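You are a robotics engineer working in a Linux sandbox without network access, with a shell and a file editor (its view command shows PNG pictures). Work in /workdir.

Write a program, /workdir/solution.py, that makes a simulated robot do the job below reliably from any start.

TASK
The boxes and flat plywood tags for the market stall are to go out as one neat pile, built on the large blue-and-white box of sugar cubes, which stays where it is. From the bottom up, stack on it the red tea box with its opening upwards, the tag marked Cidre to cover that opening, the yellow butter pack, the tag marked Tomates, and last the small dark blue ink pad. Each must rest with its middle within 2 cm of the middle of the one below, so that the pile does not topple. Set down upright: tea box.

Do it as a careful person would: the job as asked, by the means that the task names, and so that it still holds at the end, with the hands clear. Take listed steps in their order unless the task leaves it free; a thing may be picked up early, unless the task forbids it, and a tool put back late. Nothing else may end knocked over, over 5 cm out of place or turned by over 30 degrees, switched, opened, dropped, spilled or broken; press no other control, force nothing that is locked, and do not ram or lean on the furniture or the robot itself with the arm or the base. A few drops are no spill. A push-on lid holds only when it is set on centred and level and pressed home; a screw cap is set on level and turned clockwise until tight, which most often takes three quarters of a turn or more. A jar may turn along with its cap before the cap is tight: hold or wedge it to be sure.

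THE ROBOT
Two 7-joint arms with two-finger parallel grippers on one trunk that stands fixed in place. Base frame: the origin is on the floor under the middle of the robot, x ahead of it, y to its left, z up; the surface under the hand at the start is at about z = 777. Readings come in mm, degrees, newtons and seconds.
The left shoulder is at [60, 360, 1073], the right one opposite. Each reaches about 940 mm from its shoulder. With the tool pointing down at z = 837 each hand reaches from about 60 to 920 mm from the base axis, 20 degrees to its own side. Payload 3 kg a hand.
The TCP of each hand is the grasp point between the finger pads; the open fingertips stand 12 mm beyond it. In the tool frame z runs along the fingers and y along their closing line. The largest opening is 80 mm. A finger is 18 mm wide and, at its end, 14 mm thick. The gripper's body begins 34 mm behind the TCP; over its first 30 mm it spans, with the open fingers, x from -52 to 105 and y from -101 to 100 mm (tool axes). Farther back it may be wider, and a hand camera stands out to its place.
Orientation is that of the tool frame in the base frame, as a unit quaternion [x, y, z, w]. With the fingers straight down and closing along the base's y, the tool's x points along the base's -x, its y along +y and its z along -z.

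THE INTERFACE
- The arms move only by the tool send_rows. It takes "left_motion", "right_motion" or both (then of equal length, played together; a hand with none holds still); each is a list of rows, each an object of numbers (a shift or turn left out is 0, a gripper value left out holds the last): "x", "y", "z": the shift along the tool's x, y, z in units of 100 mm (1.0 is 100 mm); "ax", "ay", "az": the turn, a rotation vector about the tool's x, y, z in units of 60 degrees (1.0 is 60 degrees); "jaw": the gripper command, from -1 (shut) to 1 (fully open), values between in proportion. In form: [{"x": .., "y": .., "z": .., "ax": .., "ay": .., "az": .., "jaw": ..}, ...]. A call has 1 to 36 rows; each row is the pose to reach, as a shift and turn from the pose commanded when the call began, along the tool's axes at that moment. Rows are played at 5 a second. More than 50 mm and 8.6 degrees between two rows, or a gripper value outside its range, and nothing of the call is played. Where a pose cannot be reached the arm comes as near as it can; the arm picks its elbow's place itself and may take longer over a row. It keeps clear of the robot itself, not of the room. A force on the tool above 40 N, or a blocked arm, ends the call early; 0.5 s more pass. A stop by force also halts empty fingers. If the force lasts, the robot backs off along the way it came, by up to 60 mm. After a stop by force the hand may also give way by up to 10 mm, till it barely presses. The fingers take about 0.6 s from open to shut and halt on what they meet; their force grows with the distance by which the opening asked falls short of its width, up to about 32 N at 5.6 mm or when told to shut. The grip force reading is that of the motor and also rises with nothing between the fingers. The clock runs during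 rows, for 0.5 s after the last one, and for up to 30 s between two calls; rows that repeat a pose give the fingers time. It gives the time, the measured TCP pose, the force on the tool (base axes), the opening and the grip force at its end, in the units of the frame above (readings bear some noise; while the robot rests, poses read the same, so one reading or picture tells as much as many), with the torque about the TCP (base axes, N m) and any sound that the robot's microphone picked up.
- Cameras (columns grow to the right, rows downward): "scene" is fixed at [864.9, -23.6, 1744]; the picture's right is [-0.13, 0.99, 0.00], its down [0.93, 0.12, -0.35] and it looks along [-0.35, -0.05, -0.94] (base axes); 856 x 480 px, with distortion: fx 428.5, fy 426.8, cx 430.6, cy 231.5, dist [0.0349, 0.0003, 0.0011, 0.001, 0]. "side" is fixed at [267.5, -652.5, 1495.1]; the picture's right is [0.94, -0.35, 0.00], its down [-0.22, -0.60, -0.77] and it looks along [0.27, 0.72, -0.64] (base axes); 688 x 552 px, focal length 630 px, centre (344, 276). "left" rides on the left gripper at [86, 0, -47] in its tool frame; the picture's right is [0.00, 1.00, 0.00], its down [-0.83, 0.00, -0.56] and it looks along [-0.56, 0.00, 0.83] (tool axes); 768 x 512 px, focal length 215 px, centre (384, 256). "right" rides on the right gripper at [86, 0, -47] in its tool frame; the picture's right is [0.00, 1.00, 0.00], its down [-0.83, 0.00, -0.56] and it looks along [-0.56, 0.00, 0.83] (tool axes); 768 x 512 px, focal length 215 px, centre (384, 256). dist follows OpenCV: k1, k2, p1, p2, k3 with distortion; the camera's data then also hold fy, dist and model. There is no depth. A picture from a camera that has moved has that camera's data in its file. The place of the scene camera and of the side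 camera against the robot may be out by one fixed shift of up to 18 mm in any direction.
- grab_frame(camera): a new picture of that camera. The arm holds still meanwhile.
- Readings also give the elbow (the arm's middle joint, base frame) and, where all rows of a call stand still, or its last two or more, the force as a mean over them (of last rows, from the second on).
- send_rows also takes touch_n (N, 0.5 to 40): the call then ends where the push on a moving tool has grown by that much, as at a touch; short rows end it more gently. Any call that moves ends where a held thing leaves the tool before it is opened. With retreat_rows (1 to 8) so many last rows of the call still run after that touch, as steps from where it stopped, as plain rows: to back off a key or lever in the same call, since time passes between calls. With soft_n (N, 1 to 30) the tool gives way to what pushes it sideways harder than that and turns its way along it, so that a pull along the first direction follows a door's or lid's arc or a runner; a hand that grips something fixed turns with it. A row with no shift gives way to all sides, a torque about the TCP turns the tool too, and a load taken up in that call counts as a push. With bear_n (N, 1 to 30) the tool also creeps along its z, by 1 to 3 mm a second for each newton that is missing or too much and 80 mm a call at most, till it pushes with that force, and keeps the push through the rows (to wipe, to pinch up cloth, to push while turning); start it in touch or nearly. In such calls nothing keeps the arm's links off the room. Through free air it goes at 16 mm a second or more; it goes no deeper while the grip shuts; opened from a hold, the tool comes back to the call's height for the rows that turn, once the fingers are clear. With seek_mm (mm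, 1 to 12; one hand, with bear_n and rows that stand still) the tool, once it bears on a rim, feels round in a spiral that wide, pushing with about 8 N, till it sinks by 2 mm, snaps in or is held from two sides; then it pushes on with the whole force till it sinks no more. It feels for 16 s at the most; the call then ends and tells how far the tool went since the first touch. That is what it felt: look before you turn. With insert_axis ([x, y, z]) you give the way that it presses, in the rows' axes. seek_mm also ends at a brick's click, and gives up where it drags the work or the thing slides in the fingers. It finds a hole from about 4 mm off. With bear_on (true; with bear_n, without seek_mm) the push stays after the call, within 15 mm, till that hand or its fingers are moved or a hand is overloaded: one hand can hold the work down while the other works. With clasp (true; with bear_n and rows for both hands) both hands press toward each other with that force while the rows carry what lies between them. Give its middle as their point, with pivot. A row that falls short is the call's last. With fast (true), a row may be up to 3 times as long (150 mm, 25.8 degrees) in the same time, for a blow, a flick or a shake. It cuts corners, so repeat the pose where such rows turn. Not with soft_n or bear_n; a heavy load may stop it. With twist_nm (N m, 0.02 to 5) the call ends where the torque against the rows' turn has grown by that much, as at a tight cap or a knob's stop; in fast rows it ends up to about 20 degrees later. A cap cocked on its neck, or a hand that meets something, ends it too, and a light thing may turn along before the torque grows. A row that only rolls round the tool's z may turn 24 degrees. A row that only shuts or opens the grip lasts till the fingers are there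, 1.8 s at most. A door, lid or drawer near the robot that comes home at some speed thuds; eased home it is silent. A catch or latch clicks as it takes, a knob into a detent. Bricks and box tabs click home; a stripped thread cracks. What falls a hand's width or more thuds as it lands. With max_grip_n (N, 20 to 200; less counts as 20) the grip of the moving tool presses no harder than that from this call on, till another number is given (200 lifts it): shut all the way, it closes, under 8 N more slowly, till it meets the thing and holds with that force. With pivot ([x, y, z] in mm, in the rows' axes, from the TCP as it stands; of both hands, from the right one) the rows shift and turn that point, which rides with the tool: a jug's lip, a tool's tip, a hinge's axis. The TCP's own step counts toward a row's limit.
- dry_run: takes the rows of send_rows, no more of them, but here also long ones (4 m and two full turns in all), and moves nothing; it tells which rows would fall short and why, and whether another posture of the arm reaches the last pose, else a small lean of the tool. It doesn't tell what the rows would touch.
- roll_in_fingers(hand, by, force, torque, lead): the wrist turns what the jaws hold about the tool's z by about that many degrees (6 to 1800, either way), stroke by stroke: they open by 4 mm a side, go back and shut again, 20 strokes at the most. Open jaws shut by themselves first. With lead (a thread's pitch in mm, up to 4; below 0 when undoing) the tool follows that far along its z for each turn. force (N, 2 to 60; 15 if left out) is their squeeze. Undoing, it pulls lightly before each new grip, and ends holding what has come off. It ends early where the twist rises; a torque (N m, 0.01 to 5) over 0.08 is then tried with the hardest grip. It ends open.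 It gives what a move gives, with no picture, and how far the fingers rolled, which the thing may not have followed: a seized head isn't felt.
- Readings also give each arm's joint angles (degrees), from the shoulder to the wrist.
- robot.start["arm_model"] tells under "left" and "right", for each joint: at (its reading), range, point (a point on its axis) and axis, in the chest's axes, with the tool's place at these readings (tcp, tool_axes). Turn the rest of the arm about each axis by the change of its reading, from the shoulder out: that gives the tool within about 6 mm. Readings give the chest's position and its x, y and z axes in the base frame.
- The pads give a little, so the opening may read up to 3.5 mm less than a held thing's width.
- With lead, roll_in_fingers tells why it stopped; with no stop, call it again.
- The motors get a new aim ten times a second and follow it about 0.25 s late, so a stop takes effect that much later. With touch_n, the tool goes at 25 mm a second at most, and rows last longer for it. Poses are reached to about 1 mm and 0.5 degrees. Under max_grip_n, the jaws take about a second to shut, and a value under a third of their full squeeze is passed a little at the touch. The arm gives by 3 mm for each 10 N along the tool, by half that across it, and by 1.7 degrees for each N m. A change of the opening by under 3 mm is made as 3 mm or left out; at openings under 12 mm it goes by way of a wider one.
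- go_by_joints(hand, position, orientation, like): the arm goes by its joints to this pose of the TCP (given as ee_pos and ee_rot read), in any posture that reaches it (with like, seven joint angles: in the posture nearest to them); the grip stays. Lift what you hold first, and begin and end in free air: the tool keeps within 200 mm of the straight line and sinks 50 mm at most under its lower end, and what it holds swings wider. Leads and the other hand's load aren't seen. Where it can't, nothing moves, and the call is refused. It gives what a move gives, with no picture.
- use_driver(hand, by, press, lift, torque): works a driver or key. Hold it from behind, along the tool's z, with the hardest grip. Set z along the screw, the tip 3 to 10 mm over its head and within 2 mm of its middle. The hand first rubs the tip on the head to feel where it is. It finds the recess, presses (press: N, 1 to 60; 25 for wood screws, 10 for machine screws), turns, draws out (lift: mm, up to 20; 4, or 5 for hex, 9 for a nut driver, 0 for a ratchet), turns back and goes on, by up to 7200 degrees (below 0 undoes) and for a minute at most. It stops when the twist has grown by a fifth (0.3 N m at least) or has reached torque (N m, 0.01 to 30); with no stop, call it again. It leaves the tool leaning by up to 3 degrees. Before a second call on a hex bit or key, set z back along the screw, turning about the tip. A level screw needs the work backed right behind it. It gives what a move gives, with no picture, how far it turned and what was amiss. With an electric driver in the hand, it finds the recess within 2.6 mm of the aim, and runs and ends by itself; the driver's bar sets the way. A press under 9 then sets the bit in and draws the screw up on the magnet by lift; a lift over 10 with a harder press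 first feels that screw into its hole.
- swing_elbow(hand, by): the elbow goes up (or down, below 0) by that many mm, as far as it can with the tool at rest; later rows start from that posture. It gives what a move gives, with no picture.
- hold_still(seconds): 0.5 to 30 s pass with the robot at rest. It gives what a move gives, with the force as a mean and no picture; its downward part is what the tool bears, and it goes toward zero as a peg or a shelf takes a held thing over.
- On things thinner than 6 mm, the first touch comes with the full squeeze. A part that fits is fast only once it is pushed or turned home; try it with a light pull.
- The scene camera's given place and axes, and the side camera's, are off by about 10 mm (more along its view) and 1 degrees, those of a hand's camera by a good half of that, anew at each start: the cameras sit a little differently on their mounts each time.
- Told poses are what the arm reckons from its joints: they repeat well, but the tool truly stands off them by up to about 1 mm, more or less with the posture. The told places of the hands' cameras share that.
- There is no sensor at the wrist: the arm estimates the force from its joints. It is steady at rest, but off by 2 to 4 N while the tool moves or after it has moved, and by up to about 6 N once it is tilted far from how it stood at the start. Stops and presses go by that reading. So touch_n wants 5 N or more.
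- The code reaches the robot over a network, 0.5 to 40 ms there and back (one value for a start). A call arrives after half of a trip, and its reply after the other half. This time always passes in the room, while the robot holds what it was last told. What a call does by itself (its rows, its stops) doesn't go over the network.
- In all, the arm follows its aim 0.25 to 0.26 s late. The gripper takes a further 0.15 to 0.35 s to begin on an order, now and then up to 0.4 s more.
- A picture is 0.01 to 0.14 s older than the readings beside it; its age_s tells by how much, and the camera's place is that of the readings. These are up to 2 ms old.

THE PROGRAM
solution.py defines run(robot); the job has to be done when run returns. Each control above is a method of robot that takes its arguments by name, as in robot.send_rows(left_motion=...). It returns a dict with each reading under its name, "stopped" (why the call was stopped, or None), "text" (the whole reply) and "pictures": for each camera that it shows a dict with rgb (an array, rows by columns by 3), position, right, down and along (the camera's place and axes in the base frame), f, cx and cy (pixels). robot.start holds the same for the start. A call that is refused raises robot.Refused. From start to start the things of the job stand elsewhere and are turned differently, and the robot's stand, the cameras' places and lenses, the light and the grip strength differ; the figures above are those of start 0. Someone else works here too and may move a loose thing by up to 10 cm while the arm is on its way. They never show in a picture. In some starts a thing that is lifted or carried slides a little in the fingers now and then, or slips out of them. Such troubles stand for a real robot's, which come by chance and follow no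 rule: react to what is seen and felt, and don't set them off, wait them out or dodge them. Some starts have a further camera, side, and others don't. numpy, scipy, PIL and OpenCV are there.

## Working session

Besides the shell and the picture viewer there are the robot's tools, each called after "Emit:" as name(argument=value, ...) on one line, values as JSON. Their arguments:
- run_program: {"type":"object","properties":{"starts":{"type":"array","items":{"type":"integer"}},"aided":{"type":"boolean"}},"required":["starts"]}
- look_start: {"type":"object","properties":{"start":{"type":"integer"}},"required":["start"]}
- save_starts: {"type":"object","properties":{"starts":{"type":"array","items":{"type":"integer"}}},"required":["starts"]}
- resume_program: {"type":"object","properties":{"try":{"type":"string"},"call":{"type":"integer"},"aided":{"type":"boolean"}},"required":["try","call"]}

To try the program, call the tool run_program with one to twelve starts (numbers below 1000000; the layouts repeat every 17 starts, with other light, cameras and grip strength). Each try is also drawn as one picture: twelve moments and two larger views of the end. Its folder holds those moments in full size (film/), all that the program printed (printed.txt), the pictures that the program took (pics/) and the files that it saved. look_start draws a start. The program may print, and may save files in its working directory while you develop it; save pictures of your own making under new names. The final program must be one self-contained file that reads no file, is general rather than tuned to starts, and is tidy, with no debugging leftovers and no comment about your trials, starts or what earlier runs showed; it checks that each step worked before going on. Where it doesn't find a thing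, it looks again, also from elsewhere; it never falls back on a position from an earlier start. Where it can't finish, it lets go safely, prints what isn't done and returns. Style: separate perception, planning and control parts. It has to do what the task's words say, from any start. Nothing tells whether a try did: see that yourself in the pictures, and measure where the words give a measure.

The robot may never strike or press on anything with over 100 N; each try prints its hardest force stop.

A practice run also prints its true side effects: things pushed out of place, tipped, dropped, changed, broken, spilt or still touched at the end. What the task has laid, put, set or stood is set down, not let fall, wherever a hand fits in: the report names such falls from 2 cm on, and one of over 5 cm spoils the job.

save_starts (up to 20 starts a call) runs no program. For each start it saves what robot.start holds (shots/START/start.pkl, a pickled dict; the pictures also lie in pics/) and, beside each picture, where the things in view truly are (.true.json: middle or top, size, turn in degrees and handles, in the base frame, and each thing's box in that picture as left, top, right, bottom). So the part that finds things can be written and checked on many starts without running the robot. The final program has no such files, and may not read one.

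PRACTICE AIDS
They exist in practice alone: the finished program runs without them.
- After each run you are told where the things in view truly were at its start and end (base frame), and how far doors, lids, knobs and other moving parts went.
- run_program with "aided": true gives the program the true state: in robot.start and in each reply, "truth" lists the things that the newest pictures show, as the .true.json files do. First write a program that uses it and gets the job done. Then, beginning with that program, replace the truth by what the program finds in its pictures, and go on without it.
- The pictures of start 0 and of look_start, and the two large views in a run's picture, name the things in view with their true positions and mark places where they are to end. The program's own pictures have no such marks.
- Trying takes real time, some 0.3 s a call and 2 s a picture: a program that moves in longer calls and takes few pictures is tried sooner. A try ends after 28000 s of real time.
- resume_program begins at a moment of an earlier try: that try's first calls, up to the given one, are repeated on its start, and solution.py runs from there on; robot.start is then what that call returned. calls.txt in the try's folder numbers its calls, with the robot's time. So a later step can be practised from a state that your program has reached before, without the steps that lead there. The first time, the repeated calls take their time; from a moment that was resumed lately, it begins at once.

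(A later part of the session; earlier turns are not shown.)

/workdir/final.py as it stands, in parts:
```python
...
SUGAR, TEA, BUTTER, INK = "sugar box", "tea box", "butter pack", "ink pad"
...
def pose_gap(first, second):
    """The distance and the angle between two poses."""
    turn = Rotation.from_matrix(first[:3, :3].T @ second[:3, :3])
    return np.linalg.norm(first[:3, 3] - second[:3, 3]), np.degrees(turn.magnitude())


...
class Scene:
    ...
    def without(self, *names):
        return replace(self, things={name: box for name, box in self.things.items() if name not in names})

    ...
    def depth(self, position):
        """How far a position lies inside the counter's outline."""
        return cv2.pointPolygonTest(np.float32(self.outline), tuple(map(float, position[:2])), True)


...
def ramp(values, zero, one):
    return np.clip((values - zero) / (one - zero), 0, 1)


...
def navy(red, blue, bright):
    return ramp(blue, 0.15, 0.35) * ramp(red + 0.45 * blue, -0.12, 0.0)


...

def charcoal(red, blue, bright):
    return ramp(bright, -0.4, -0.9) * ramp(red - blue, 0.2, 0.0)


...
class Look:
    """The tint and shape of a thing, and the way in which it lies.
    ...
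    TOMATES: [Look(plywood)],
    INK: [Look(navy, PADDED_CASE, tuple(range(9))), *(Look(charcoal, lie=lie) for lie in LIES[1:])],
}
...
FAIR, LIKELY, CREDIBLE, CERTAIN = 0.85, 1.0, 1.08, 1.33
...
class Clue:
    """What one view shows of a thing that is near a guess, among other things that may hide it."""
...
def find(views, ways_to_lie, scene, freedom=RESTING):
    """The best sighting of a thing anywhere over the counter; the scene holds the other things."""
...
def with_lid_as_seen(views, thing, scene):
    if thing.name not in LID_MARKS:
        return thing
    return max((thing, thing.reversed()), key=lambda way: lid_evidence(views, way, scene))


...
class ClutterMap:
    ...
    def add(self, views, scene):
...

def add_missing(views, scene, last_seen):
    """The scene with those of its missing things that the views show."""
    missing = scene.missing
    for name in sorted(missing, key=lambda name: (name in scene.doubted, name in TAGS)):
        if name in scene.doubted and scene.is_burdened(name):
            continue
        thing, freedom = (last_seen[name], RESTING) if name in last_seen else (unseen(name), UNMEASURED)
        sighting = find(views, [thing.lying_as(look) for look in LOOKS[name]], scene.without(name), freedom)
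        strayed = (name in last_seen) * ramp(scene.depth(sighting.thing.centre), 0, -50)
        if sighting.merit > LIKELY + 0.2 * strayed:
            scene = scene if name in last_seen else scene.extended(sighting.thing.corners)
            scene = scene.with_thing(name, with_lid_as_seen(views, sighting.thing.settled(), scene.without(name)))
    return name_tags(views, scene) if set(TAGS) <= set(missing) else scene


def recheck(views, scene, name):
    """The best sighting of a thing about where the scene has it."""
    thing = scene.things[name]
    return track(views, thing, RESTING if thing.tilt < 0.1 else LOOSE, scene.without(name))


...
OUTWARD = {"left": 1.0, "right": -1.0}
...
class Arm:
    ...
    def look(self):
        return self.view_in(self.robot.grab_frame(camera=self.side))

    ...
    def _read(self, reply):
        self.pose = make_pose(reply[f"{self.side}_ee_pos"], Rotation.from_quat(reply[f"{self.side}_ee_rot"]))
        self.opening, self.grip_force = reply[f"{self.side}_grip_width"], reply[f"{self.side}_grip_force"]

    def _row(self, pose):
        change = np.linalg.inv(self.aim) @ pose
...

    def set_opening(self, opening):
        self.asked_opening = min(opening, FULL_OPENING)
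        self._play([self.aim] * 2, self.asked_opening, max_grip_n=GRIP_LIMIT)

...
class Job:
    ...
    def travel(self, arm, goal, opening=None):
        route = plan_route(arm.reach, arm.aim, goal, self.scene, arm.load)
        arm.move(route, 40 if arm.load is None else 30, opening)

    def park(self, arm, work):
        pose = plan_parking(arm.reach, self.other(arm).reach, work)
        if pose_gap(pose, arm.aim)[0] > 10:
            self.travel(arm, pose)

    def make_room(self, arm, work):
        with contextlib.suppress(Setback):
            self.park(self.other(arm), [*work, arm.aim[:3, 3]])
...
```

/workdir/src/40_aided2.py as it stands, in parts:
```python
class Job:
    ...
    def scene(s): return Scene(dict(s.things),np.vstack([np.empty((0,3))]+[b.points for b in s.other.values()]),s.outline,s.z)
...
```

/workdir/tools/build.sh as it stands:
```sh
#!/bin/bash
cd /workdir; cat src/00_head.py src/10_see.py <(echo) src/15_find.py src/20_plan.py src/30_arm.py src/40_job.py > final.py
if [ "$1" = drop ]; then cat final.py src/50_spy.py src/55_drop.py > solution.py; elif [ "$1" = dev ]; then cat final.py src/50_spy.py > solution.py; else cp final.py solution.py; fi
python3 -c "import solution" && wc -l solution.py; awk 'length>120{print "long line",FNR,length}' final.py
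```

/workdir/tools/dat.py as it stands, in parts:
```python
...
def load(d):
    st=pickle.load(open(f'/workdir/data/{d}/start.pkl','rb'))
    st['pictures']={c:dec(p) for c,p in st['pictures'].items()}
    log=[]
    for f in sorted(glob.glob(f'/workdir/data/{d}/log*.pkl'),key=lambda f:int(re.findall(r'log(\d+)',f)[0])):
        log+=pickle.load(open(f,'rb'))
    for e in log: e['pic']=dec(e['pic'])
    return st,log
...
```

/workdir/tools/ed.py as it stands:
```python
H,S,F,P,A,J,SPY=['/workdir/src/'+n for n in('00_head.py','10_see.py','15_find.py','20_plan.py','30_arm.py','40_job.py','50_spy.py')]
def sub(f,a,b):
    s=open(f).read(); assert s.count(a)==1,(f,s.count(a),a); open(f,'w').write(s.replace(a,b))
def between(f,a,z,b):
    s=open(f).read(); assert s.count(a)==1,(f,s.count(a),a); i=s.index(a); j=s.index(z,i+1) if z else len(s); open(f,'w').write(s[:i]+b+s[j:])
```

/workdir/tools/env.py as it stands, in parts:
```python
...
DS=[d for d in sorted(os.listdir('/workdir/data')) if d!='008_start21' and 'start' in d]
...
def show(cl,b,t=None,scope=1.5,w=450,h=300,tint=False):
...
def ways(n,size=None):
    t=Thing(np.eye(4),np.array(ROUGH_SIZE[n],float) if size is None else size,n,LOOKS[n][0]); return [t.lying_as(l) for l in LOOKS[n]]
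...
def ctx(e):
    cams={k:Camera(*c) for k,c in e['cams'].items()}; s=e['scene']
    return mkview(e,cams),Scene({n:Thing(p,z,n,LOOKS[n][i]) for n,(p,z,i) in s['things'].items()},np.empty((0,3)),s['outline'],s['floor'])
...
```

```bash
cd /workdir && tools/build.sh; awk '/INJECTED drop at \[ 99/{f=1} f{print; n++} n>150{exit}' runs/018_start107/printed.txt | cut -c1-170 | grep -v "^  TRACK.*\(sugar\|tea\|tag\|butter\)" | grep -v " n=9 " | head -75
```

```text
2037 solution.py
Setback with the ink pad: INJECTED drop at [ 99.  67. 185.]
   #333 t=444.6 r n=2 [590.9, -84.9, 1004.9] F=[0.5, -0.4, -0.5] w=79.5 g=0.1  
   #334 t=446.0 r n=4 [590.8, -84.7, 1069.7] F=[0.8, -0.1, -2.5] w=79.5 g=0.1  
   #336 t=448.1 r n=8 [565.1, -98.5, 1073.8] F=[0.4, -0.3, 0.4] w=79.5 g=0.0  
  FIND #349 ink pad 5 views sup 0.86 ov 0.76 merit 1.39 at [ 610. -333.  791.] yaw 96 tilt 0 LIE(180, 0) (no truth) [88. 58. 14.] 1.7s
  CLUTTER #349 4888 0.5s
PLAN #350 ink pad REMOVE right cost 1.7 grip [14. -0. 12.] [ 96. -40.] [120.  50.] by [-240.  240.   37.] 72 0.6s
   #351 t=464.5 r n=11 [608.0, -318.9, 902.1] F=[-1.7, 0.9, -1.1] w=72.5 g=0.1  
   #352 t=466.7 r n=8 [608.0, -319.5, 867.1] F=[-2.5, 0.5, 0.9] w=72.5 g=0.1  
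  TRACK #353 ink pad 1 sup 0.90 ov 0.81 merit 1.47 gap 1.7 0.3 at [ 610. -331.  791.] yaw 96 tilt 0 LIE(180, 0) (no truth)
   #354 t=467.9 r n=3 [608.5, -316.8, 853.9] F=[-1.5, -0.6, 1.6] w=72.5 g=0.0  
   #355 t=470.6 r n=11 [608.9, -316.7, 803.8] F=[-2.3, -1.0, 0.5] w=72.5 g=0.1  
  CONFIRM ink pad sup 0.81 ov 0.75 merit 1.33 gap 0.4 0.0 at [ 610. -331.  791.] yaw 96 tilt 0 LIE(180, 0) (no truth)
   #357 t=472.8 r n=2 [609.0, -316.7, 803.9] F=[-2.4, -0.8, 0.3] w=59.7 g=21.0  
   #358 t=474.0 r n=3 [608.8, -317.3, 836.0] F=[-1.3, -0.7, -2.7] w=59.7 g=21.2  
  TRACK #359 ink pad held sup 0.89 ov 0.77 merit 1.42 gap 0.5 2.0 at [ 610. -332.  823.] yaw 96 tilt 2 LIE(180, 0) err [-0.9 -0.4 -0.6] 1.0 ttilt 180
   #360 t=477.4 r n=13 [376.9, -103.1, 871.0] F=[3.9, -1.4, -0.6] w=59.7 g=20.2  
  TRACK #361 ink pad held sup 0.86 ov 0.90 merit 1.49 gap 0.8 0.3 at [371. -93. 856.] yaw 28 tilt 90 LIE(180, 0) err [ 0.9 -0.2 -0.6] -6.9 ttilt 90
   #362 t=478.2 r n=1 [377.0, -103.3, 870.9] F=[3.9, -1.4, -0.5] w=59.7 g=20.0  
   #363 t=479.7 r n=5 [377.0, -102.7, 851.3] F=[2.5, -0.8, 0.4] w=59.7 g=20.7  
   #364 t=481.9 r n=19 [376.7, -103.1, 844.2] F=[4.3, -1.6, 1.7] w=59.7 g=20.4 stopped in row 8 (right hand): the force on the tool changed by as muc 
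  LOWER early 1.2
   #365 t=483.2 r n=2 [376.7, -103.1, 844.2] F=[4.0, -1.3, 1.5] w=71.9 g=0.1  
   #366 t=484.6 r n=4 [376.8, -103.5, 908.9] F=[3.4, -0.5, -1.5] w=71.9 g=0.2  
  TRACK #367 ink pad 1 sup 0.78 ov 0.76 merit 1.31 gap 0.8 1.5 at [370. -93. 831.] yaw -58 tilt 0 LIE(0, -90) err [-0.6 -0.2  2. ] 2.5 ttilt 90
   #368 t=496.9 r n=19 [397.7, -452.1, 1132.1] F=[-0.1, 0.3, -0.4] w=71.9 g=0.1  
PLAN #369 ink pad REMOVE left cost 3.5 grip [-13.  -0.  23.] [-59.  40.] [-60. -50.] by [ 60.  60. -40.] 72 7.7s
   #370 t=500.3 l n=14 [365.1, -82.3, 955.9] F=[-0.6, 0.0, 0.4] w=71.9 g=0.0  
   #371 t=502.4 l n=8 [363.7, -83.0, 919.7] F=[-0.5, 0.3, 0.1] w=71.9 g=0.3  
  TRACK #372 ink pad 1 sup 0.16 ov 0.01 merit 0.16 gap 1.3 0.2 at [369. -94. 831.] yaw -59 tilt 0 LIE(0, -90) err [-0.7  1.   2. ] 1.7 ttilt 90
Setback with the ink pad: the ink pad does not show where it should be
   #373 t=503.9 l n=4 [363.8, -82.6, 984.6] F=[-0.8, 1.3, -0.7] w=71.9 g=0.1  
   #374 t=508.1 l n=13 [409.6, 360.2, 1129.8] F=[-0.2, -1.2, -0.5] w=71.9 g=0.0  
   #376 t=511.5 r n=10 [342.6, -103.5, 1074.8] F=[-0.6, 0.2, -0.4] w=79.8 g=0.1  
  TRACK #389 ink pad 5 sup 0.49 ov 0.28 merit 0.69 gap 0.2 0.9 at [370. -93. 831.] yaw -60 tilt 0 LIE(0, -90) err [-0.3 -0.1  2. ] 1.0 ttilt 90
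  FIND #389 ink pad 5 views sup 0.61 ov 0.49 merit 0.95 at [1216.  228.  791.] yaw 152 tilt 0 LIE(180, 0) err [-128.8 -895.4  -37.8] 32.5 ttilt 90 BIGERR [88. 58. 14.] 8.
   #390 t=533.8 r n=12 [398.3, -450.6, 1133.6] F=[-0.2, 0.8, -1.0] w=79.8 g=0.0  
   #392 t=536.6 l n=11 [375.4, -37.5, 1074.7] F=[0.5, -0.1, -1.1] w=80.0 g=0.0  
  FIND #405 ink pad 10 views sup 0.72 ov 0.53 merit 1.10 at [1191.  220.  799.] yaw 125 tilt 14 LIE(180, 0) err [-124.2 -869.7  -30. ] 5.9 ttilt 90 BIGERR [88. 58. 14.] 1
  CLUTTER #405 4795 0.9s
NO PLAN
   #407 t=569.2 l n=14 [774.9, 270.5, 1074.0] F=[-1.3, 0.0, -0.5] w=80.0 g=0.2  
  TRACK #420 ink pad 5 sup 0.54 ov 0.42 merit 0.84 gap 10.6 15.2 at [1183.  216.  805.] yaw 117 tilt 26 LIE(180, 0) err [-124.  -861.1  -23.8] -1.6 ttilt 90 BIGERR
  FIND #420 ink pad 5 views sup 0.49 ov 0.51 merit 0.85 at [1283.  106.  808.] yaw 168 tilt 67 LIE(90, 0) err [-268.7 -894.9  -20.7] 48.6 ttilt 90 BIGERR [88. 14. 58.] 7.
   #421 t=590.0 l n=13 [409.9, 359.1, 1131.6] F=[0.5, -1.1, -0.7] w=80.0 g=0.0  
   #423 t=594.2 r n=14 [700.4, -31.4, 1076.5] F=[0.6, 0.5, -2.0] w=79.8 g=0.0  
  FIND #436 ink pad 10 views sup 0.53 ov 0.54 merit 0.91 at [ 378. -104.  828.] yaw 143 tilt 0 LIE(0, -90) err [-13.   -1.6  -0.5] 23.9 ttilt 90 BIGERR [14. 58. 88.] 14.1
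  TRACK #436 ink pad 10 sup 0.63 ov 0.42 merit 0.93 gap 10.3 9.1 at [1183.  216.  804.] yaw 118 tilt 20 LIE(180, 0) err [-123.6 -860.6  -25.2] -0.5 ttilt 90 BIGERR
   #437 t=622.4 r n=13 [408.8, -360.3, 1130.6] F=[1.1, 0.9, -0.5] w=79.8 g=0.0  
   #439 t=624.8 l n=8 [622.2, 211.2, 1072.5] F=[-0.7, -0.1, 0.1] w=80.0 g=0.0  
  FIND #452 ink pad 5 views sup 0.62 ov 0.58 merit 1.02 at [ 712. -375.  807.] yaw 176 tilt 10 LIE(180, 0) err [-412.5 -162.9  -21.6] 56.9 ttilt 90 BIGERR [88. 58. 14.] 9
  CLUTTER #452 4814 0.6s
NO PLAN
   #453 t=657.0 l n=10 [410.5, 359.6, 1134.7] F=[-0.7, -1.1, 0.6] w=80.0 g=0.0  
PLAN #454 ink pad REMOVE right cost 1.5 grip [ 7. -0. -1.] [-4.  0.] [-4.  0.] by [  0.  75. -16.] 73 5.6s
   #455 t=660.8 r n=11 [704.5, -374.0, 908.4] F=[0.5, -1.2, -0.8] w=72.8 g=0.1  
   #456 t=663.7 r n=8 [704.4, -374.7, 872.7] F=[1.2, -0.2, 1.3] w=72.8 g=0.2  
  TRACK #457 ink pad 1 sup 0.10 ov 0.20 merit 0.24 gap 6.0 4.0 at [ 717. -378.  809.] yaw 173 tilt 8 LIE(180, 0) err [-417.7 -165.4  -19.9] 54.1 ttilt 90 BIGERR
Setback with the ink pad: the ink pad does not show where it should be
   #458 t=665.1 r n=4 [704.4, -374.7, 937.0] F=[0.2, -0.3, -0.7] w=72.8 g=0.0  
   #460 t=666.5 r n=4 [662.7, -361.2, 1072.4] F=[-0.1, 0.8, -1.1] w=79.8 g=0.0  
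  TRACK #473 ink pad 5 sup 0.11 ov 0.27 merit 0.30 gap 11.3 11.2 at [ 720. -380.  801.] yaw 169 tilt 17 LIE(180, 0) err [-420.7 -167.3  -28.1] 49.5 ttilt 90 BIGERR
  FIND #473 ink pad 5 views sup 0.72 ov 0.50 merit 1.07 at [1165.  248.  797.] yaw 140 tilt 8 LIE(180, 0) err [ -87.8 -860.8  -31.7] 21.4 ttilt 90 BIGERR [88. 58. 14.] 11
  CLUTTER #473 4592 0.6s
NO PLAN
   #476 t=694.5 l n=11 [776.2, 288.3, 1072.1] F=[-0.2, 0.1, 1.1] w=80.0 g=0.0  
  TRACK #489 ink pad 5 sup 0.59 ov 0.44 merit 0.90 gap 9.2 18.4 at [1160.  245.  804.] yaw 139 tilt 26 LIE(180, 0) err [ -87.1 -854.5  -25. ] 20.5 ttilt 90 BIGERR
  FIND #489 ink pad 5 views sup 0.63 ov 0.54 merit 1.01 at [1255.  130.  813.] yaw 126 tilt 29 LIE(180, 0) err [-234.3 -882.5  -15.7] 6.9 ttilt 90 BIGERR [88. 58. 14.] 7.
  TRACK #489 ink pad 5 sup 0.73 ov 0.53 merit 1.10 gap 2.1 1.3 at [1254.  131.  814.] yaw 125 tilt 29 LIE(180, 0) err [-232.6 -881.3  -15. ] 5.8 ttilt 90 BIGERR
  CLUTTER #489 4565 0.6s
NO PLAN
NO PLAN
Stopping: no move is left that would bring the pile on.
   #490 t=716.8 l n=13 [409.5, 360.7, 1131.4] F=[-0.5, -1.1, 0.3] w=80.0 g=0.1  
Not stacked: ink pad.
```

```bash
cd /workdir && cat > /tmp/v.py <<'EOF'
exec(open('/workdir/tools/env.py').read())
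st,log=load('018_start107'); ims=[]
for e in log:
    if 367<=e['n']<=389:
        v,sc=ctx(e); b=sc.things[INK]; cl=Clue(v,b,sc.without(INK).things.values())
        ims+= [show(cl,b,w=300,h=220),show(cl,b,w=300,h=220,tint=True)]
ims=ims[:12]
cv2.imwrite('viz/a.png',np.vstack([np.hstack(ims[i:i+4]) for i in range(0,12,4)]))
EOF
python3 /tmp/v.py
```

```text
(no output)
```

View /workdir/viz/a.png

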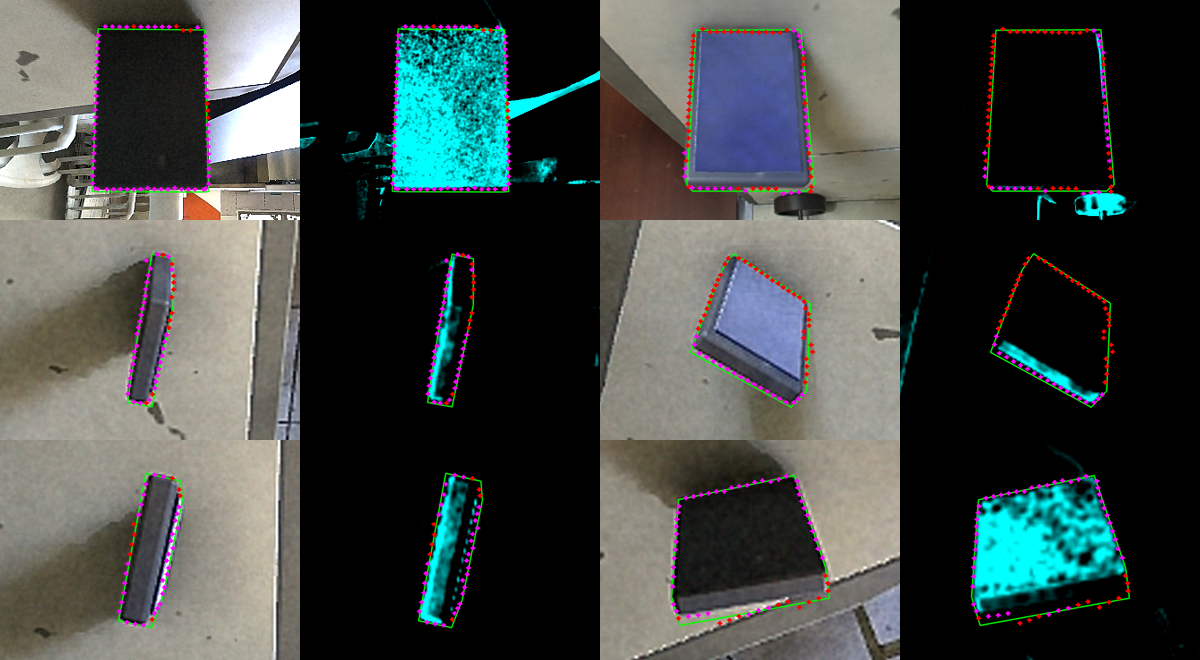

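```bash
cd /workdir && cat > /tmp/e.py <<'EOF'
exec(open('/workdir/tools/ed.py').read())
sub(F,'''def charcoal(red, blue, bright):
    return ramp(bright, -0.4, -0.9) * ramp(red - blue, 0.2, 0.0)
''','''def navy_or_charcoal(red, blue, bright):
    return np.maximum(navy(red, blue, bright), ramp(bright, -0.3, -0.8) * ramp(red - blue, 0.2, 0.0))
''')
sub(F,'Look(charcoal, lie=lie)','Look(navy_or_charcoal, lie=lie)')
sub(F,'''        strayed = (name in last_seen) * ramp(scene.depth(sighting.thing.centre), 0, -50)
        if sighting.merit > LIKELY + 0.2 * strayed:
''','''        if sighting.merit > LIKELY + 0.2 * strayed(sighting.thing, scene, last_seen):
''')
sub(F,'''def add_missing(views''','''def strayed(thing, scene, last_seen):
    """From 0 to 1, how far a thing that was seen before would now be off the counter or from where things were."""
    if thing.name not in last_seen:
        return 0.0
    return max(ramp(scene.depth(thing.centre), 0, -50), ramp(min(map(thing.offset_from, last_seen.values())), 250, 400))


def add_missing(views''')
sub(A,'''    def set_opening(self''','''    def lift_elbow(self):
        """Swing the elbow up if it has come to stand out toward the other arm."""
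        if OUTWARD[self.side] * (self.reach.shoulder[1] - self.elbow[1]) > 130:
            with contextlib.suppress(self.robot.Refused):
                self._read(self.robot.swing_elbow(hand=self.side, by=200))
                self.aim = self.pose

    def set_opening(self''')
sub(A,'''reply[f"{self.side}_grip_force"]
''','''reply[f"{self.side}_grip_force"]
        self.elbow = reply[f"{self.side}_elbow"]
''')
sub(J,'''            self.travel(arm, pose)

    def make_room''','''            self.travel(arm, pose)
            arm.lift_elbow()

    def make_room''')
EOF
python3 /tmp/e.py; tools/build.sh; cat > /tmp/v2.py <<'EOF'
exec(open('/workdir/tools/env.py').read())
for d in ['018_start107']+[d for d in DS if d[:3]=='016']:
  st,log=load(d); V=[]
  for e in log:
    T=[t for t in e['truth'] or [] if t['name']==INK]
    if T and T[0]['tilt']>60 and e['n']<395 and d[:3]=='018':
        v,sc=ctx(e)
        if INK in sc.things:
            s=recheck([v],sc,INK); print(d,e['n'],e['note'][:30],T[0]['tilt'],'%.2f %.2f %.2f'%(s.support,s.overlap,s.merit),np.round(pose_gap(s.thing.pose,sc.things[INK].pose),1))
            if 376<e['n']<390: V.append(v); S=sc
  if V:
    s=recheck(V,S,INK); print('multi',s.merit); s=find(V,ways(INK,np.array([88,58,14.])),S.without(INK)); print(s.merit,s.thing.centre,s.thing.look.lie, with_lid_as_seen(V,s.thing,S.without(INK)).lid_normal, S.things[INK].lid_normal)
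EOF
python3 /tmp/v2.py; python3 tools/lidtest.py 2>&1 | tail -30 | cut -c1-160
```

```text
2052 solution.py
018_start107 367 ink pad:attempt/run/run/run 90 0.84 0.75 1.37 [0.8 1.7]
018_start107 372 ink pad:reach_for/attempt/run/ 90 0.54 0.82 1.11 [ 5.5 36.7]
018_start107 377 ink pad:look_around/look_again 90 0.74 0.36 0.99 [1.4 0.3]
018_start107 380 ink pad:look_around/look_again 90 0.68 0.64 1.13 [3.2 6.1]
018_start107 383 ink pad:look_around/look_again 90 0.62 0.54 1.00 [1.7 1.7]
018_start107 386 ink pad:look_around/look_again 90 0.70 0.57 1.10 [0.7 1.5]
018_start107 389 ink pad:look_around/look_again 90 0.83 0.46 1.15 [1.6 0.9]
018_start107 393 ink pad:look_around/look_again 90 0.85 0.73 1.36 [2.3 1.7]
multi 1.0746207778328718
1.160726534452356 [370.54965013 -93.43682188 828.34260007] (0, 90) [-0.49352254  0.86973301  0.        ] [-0.51379444  0.85791333  0.        ]
tea box 143 [(0.19, 0.0, '79'), (0.61, 0.17, '105'), (0.73, 0.11, '82'), (0.77, 0.15, '99'), (0.78, 0.06, '55'), (0.78, 0.08, '79'), (0.78, 0.7, '105'), (0.8, 0
  near [(0.92, 1.15, '99'), (0.92, 1.45, '55'), (0.92, 1.47, '72'), (0.94, 1.11, '92'), (0.94, 2.21, '91'), (0.95, 1.13, '24'), (0.95, 1.3, '88'), (0.95, 2.07, 
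  flipped []
```

```bash
cd /workdir && timeout 500 python3 tools/lidtest.py 2>&1 | cut -c1-200; cat tools/mctop.py | head -40
```

```text
tea box 143 [(0.19, 0.0, '79'), (0.61, 0.17, '105'), (0.73, 0.11, '82'), (0.77, 0.15, '99'), (0.78, 0.06, '55'), (0.78, 0.08, '79'), (0.78, 0.7, '105'), (0.8, 0.1, '62'), (0.82, 0.02, '101'), (0.82, 0
  near [(0.92, 1.15, '99'), (0.92, 1.45, '55'), (0.92, 1.47, '72'), (0.94, 1.11, '92'), (0.94, 2.21, '91'), (0.95, 1.13, '24'), (0.95, 1.3, '88'), (0.95, 2.07, '78')]
  flipped []
import sys; args=sys.argv[1:]
exec(open('/workdir/tools/mc.py').read().split("if __name__")[0])
rng=np.random.default_rng(int(args[0])); ok=tot=0
for s in ONE[int(args[1])::2]:
    sc0,R=seen_scene(s)
    for name in (TEA,BUTTER,INK):
        if name!=TEA: sc0,_,good=sim(sc0,R,stop_before=name)
        b=sc0.things[name]; su=sc0.things[SUGAR]
        b=b.lying_as(LOOKS[name][rng.choice({TEA:[2,2,2,4],BUTTER:[1,2,4],INK:[1]}[name])])
        near=lambda g:unit((g.centre-su.centre)[:2])@unit((b.centre-su.centre)[:2])>.7
        for _ in range(1500):
            g=b.at(level_pose((*su.centre[:2]+rng.uniform(-200,200,2),sc0.floor+b.size[2]/2),su.yaw+180*rng.integers(2)+rng.normal()*(8 if name==TEA else 30)))
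            if near(g) and 0<footprint_room(g,sc0.obstacles(name)) and footprint_room(g,su.points)<50 and (name!=TEA or g.lid_normal@unit(g.centre-su.centre)>.7): break
        else: continue
        if sc0.depth(g.centre)<20: continue
        sc=sc0.with_thing(name,g); _,out,good=sim(sc,R,until=name); tot+=1; ok+=good
        if not good: pickle.dump((s,name,{k:(b.pose,b.size,LOOKS[k].index(b.look)) for k,b in _.things.items()}),open(f'/tmp/fail_top_{s}_{name[:3]}.pkl','wb'))
        print(s,name[:3],g.look.lie,' | '.join(out),flush=True)
print(ok,tot)
```

```bash
cd /workdir && cat src/10_see.py; python3 - <<'EOF'
import ast,re
s=open('/workdir/final.py').read(); t=ast.parse(s)
names=set()
for n in ast.walk(t):
    if isinstance(n,(ast.FunctionDef,ast.ClassDef)): names.add(n.name)
for n in t.body:
    if isinstance(n,ast.Assign):
        for x in ast.walk(n.targets[0]):
            if isinstance(x,ast.Name): names.add(x.id)
print('unused',[n for n in names if len(re.findall(r'\b'+n+r'\b',s))<2])
for n in ast.walk(t):
    if isinstance(n,ast.FunctionDef):
        loads={x.id for x in ast.walk(n) if isinstance(x,ast.Name) and isinstance(x.ctx,ast.Load)}
        st={x.id for x in ast.walk(n) if isinstance(x,ast.Name) and isinstance(x.ctx,ast.Store)}|{a.arg for a in n.args.args}
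        u=st-loads-{'_','self','red','blue','bright'}
        if u: print(n.name,u)
print('nodoc',[n.name for n in ast.walk(t) if isinstance(n,ast.FunctionDef) and not ast.get_docstring(n) and n.end_lineno-n.lineno>6])
EOF
```

```text
# ---------------------------------------------------------------------------
# Perception
# ---------------------------------------------------------------------------


@dataclass(eq=False)
class Camera:
    """What has been learnt about one hand camera: its shift on the mount and its colour cast."""

    mount: np.ndarray
    white: np.ndarray


class View:
    """One picture of a hand camera."""

    def __init__(self, picture, camera, tool, opening):
        self.camera, self.tool, self.opening = camera, tool, opening
        self.rgb = np.ascontiguousarray(picture["rgb"], np.uint8)
        self.told = make_pose(picture["position"], Rotation.from_matrix(
            np.column_stack([picture[axis] for axis in ("right", "down", "along")])))
        self.lens = np.array([[picture["f"], 0, picture["cx"] - 0.5],
                              [0, picture.get("fy", picture["f"]), picture["cy"] - 0.5], [0, 0, 1]])

    @property
    def pose(self):
        return self.told @ self.camera.mount

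    def project(self, points):
        local = localise(self.pose, points) @ self.lens.T
        return local[..., :2] / np.maximum(local[..., 2:], 1.0)

    def shows(self, point):
        """Whether a point lies in the picture or just outside it."""
        size = np.array(self.rgb.shape[1::-1])
        return localise(self.pose, point)[2] > 10 and (np.abs(self.project(point) - size / 2) < 0.55 * size).all()

    def mask_without(self, boxes):
        """A picture that is 1 where neither the gripper's body nor one of the boxes shows."""
        mask = np.zeros(self.rgb.shape[:2], np.uint8)
        mask[1:int(0.86 * len(mask)), 1:-1] = 1
        for box in boxes:
            points = box.surface(20)
            points = points[localise(self.pose, points)[:, 2] > 5]
            if len(points):
                cv2.fillConvexPoly(mask, cv2.convexHull(np.int32(self.project(points).round())), 0)
        return mask

    def fingers(self):
        """Boxes round the tips and the roots of this hand's fingers."""
        parts = ((np.array([22, 18, 23]), 3), (np.array([24, 23, 10]), -13), (np.array([26, 30, 28]), -32))
        return [Box(self.tool @ make_pose((0, side * (self.opening + size[1] - 3) / 2, height)), size)
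                for side in (1, -1) for size, height in parts]

    def unmasked(self):
        return self.mask_without(self.fingers)

    def colours(self):
        """Red over green, blue over green and brightness, as logarithms and against the counter's grey."""
        smooth = cv2.GaussianBlur(np.float32(self.rgb), (0, 0), 0.8)
        red, green, blue = cv2.split(np.log((smooth + 4) / np.float32(self.camera.white + 4)))
        return red - green, blue - green, np.maximum.reduce([red, green, blue])

    def from_above(self, image, grid, height):
        """The image as it looks from above if all that it shows lies at this height."""
        plane = np.array([[grid.step, 0, 0], [0, grid.step, 0], [*grid.origin, height] - self.pose[:3, 3]])
        mapping = self.lens @ (plane @ self.pose[:3, :3]).T
        warped = cv2.warpPerspective(image, mapping, (grid.count,) * 2, flags=cv2.INTER_LINEAR | cv2.WARP_INVERSE_MAP)
        cells = np.arange(grid.count)
        warped[mapping[2, 0] * cells + mapping[2, 1] * cells[:, None] + mapping[2, 2] < 1] = 0
        return warped


@dataclass(frozen=True)
class Grid:
    """A square map of the counter; its columns run along x and its rows along y."""

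    middle: np.ndarray
    radius: float
    step: float

    @property
    def origin(self):
        return self.middle[:2] - self.radius

    @property
    def count(self):
        return int(2 * self.radius / self.step) + 1

    def place(self, cells):
        return self.origin + self.step * np.asarray(cells)

    def cells(self, places):
        return np.int32(np.clip((places[..., :2] - self.origin) / self.step + 0.5, 0, self.count - 1))


def landmarks(view, grid, height):
    """Places on the counter, rays (camera frame) and descriptors of a view's distinct spots."""
    grey = cv2.createCLAHE(3.0, (6, 4)).apply(cv2.cvtColor(view.rgb, cv2.COLOR_RGB2GRAY))
    mask = cv2.erode(view.from_above(view.unmasked, grid, height), np.ones((9, 9), np.uint8))
    image = view.from_above(grey, grid, height)
    sift = cv2.SIFT_create(1500, contrastThreshold=0.02)
    upright = {spot.pt: cv2.KeyPoint(*spot.pt, spot.size, 0, 0, spot.octave) for spot in sift.detect(image, mask)}
    spots, descriptors = sift.compute(image, list(upright.values()))
    places = grid.place(np.reshape([spot.pt for spot in spots], (-1, 2)))
    rays = unit(localise(view.pose, np.column_stack([places, np.full(len(places), height)])))
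    return places, rays, descriptors


def match_landmarks(views, grid, height):
    """For each spot found in two views: the indices of those views and its ray in each."""
    found = [landmarks(view, grid, height) for view in views]
    indices, rays = [], []
    for (a, first), (b, second) in itertools.combinations(enumerate(found), 2):
        if min(len(first[0]), len(second[0])) < 2:
            continue
        nearby = np.uint8(np.linalg.norm(first[0][:, None] - second[0], axis=-1) < 90)
        for pair in cv2.BFMatcher().knnMatch(first[2], second[2], 2, nearby):
            if len(pair) == 2 and pair[0].distance < min(0.7 * pair[1].distance, 280):
                indices.append((a, b))
                rays.append((first[1][pair[0].queryIdx], second[1][pair[0].trainIdx]))
    return np.array(indices), np.array(rays)


def triangulate(poses, rays):
    """Where pairs of rays meet, by what angle (radians) they miss each other, and the sine between them."""
    origins, ways = poses[..., :3, 3], np.einsum("npij,npj->npi", poses[..., :3, :3], rays)
    across = np.cross(ways[:, 0], ways[:, 1])
    sine = np.maximum(np.linalg.norm(across, axis=1), 1e-6)
    base = origins[:, 1] - origins[:, 0]
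    ranges = (np.cross(base[:, None], ways[:, ::-1]) * across[:, None]).sum(-1) / sine[:, None] ** 2
    miss = (base * across).sum(-1) / sine / np.maximum(np.linalg.norm(ranges, axis=1), 100)
    return (origins + ranges[..., None] * ways).mean(axis=1), miss, sine


def calibrate(views, middle, height):
    """Set the cameras' mounts so that the views agree; gives the landmarks that several views confirm."""
    cameras = list(dict.fromkeys(view.camera for view in views))
    indices, rays = match_landmarks(views, Grid(middle, 520, 1.25), height)
    if len(indices) < 40:
        raise Setback("the pictures show too little to calibrate the cameras")

    def meet(values):
        for camera, (shift, turn) in zip(cameras, values.reshape(-1, 2, 3)):
            camera.mount = make_pose(6 * shift, Rotation.from_rotvec(0.6 * turn, degrees=True))
        return triangulate(np.array([view.pose for view in views])[indices], rays)

    def residuals(values, scale):
        miss = meet(values)[1] / scale
        return np.concatenate([np.sign(miss) * np.sqrt(np.log1p(miss ** 2)), values])

    values = np.zeros(6 * len(cameras))
    for scale in (0.02, 0.006, 0.002):
        values = least_squares(residuals, values, args=(scale,), max_nfev=25).x
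    points, miss, sine = meet(values)
    sound = (np.abs(miss) < 0.003) & (sine > 0.25)
    points, indices = points[sound], indices[sound]
    groups = cKDTree(points).query_ball_point(points, 2.5)
    confirmed = [points[group].mean(axis=0) for group in groups if len(np.unique(indices[group])) >= 4]
    return np.reshape(confirmed, (-1, 3))


def counter_height(landmarks):
    """The height of the lowest level that many landmarks share."""
    heights = landmarks[np.abs(landmarks[:, 2] - ROUGH_COUNTER_Z) < 25, 2]
    if len(heights) < 20:
        raise Setback("the pictures show too little of the counter")
    return np.percentile(heights[np.abs(heights - np.median(heights)) < 5], 5) - 0.5


def agreed_edges(views, grid, height):
    """For each cell, the normal of an edge at this height, as a complex number of size 1 where all views agree."""
    ways, seen = 0, 0
    for view in views:
        grey = np.log(cv2.cvtColor(view.rgb, cv2.COLOR_RGB2GRAY) + np.float32(12))
        plan = view.from_above(cv2.GaussianBlur(grey, (0, 0), 0.7), grid, height)
        plan = cv2.GaussianBlur(plan, (0, 0), 0.8) - cv2.GaussianBlur(plan, (0, 0), 3)
        slope = cv2.Sobel(plan, -1, 1, 0) + 1j * cv2.Sobel(plan, -1, 0, 1)
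        mask = cv2.erode(view.from_above(view.unmasked, grid, height), np.ones((9, 9), np.uint8))
        ways, seen = ways + mask * slope / np.hypot(np.abs(slope), 0.04), seen + mask
    return ways / np.maximum(seen, 7)


def counter_outline(views, middle, height):
    """The rectangle round the joints, stains and rims at the counter's height, lined up with most of them."""
    grid = Grid(middle, 560, 2.0)
    edges = [agreed_edges(views, grid, height + rise) for rise in (-20, 0, 20)]
    lower, level, higher = np.abs(edges)
    labels, _ = ndimage.label((level > 0.72) & (level > np.maximum(lower, higher) + 0.15), np.ones((3, 3)))
    long = (labels > 0) & (np.bincount(labels.ravel())[labels] >= 30)
    if long.sum() < 300:
        raise Setback("the pictures show too little of the counter")
    yaw = np.angle((edges[1][long] ** 4).sum(), deg=True) / 4
    return rectangle_round(grid.place(np.argwhere(long)[:, ::-1]), yaw, strays=0.004)


def balance_white(views, grid, height):
    """Take the commonest colour within the grid, the counter's grey, as each camera's white."""
    for camera in {view.camera for view in views}:
        pixels = [view.from_above(view.rgb, grid, height)[view.from_above(view.unmasked, grid, height) > 0]
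                  for view in views if view.camera is camera]
        camera.white = np.median(np.vstack(pixels), axis=0)

unused []
add {'layer'}
nodoc ['__init__', 'add', '__init__', 'finish', 'look_around', 'attempt', 'push']
```

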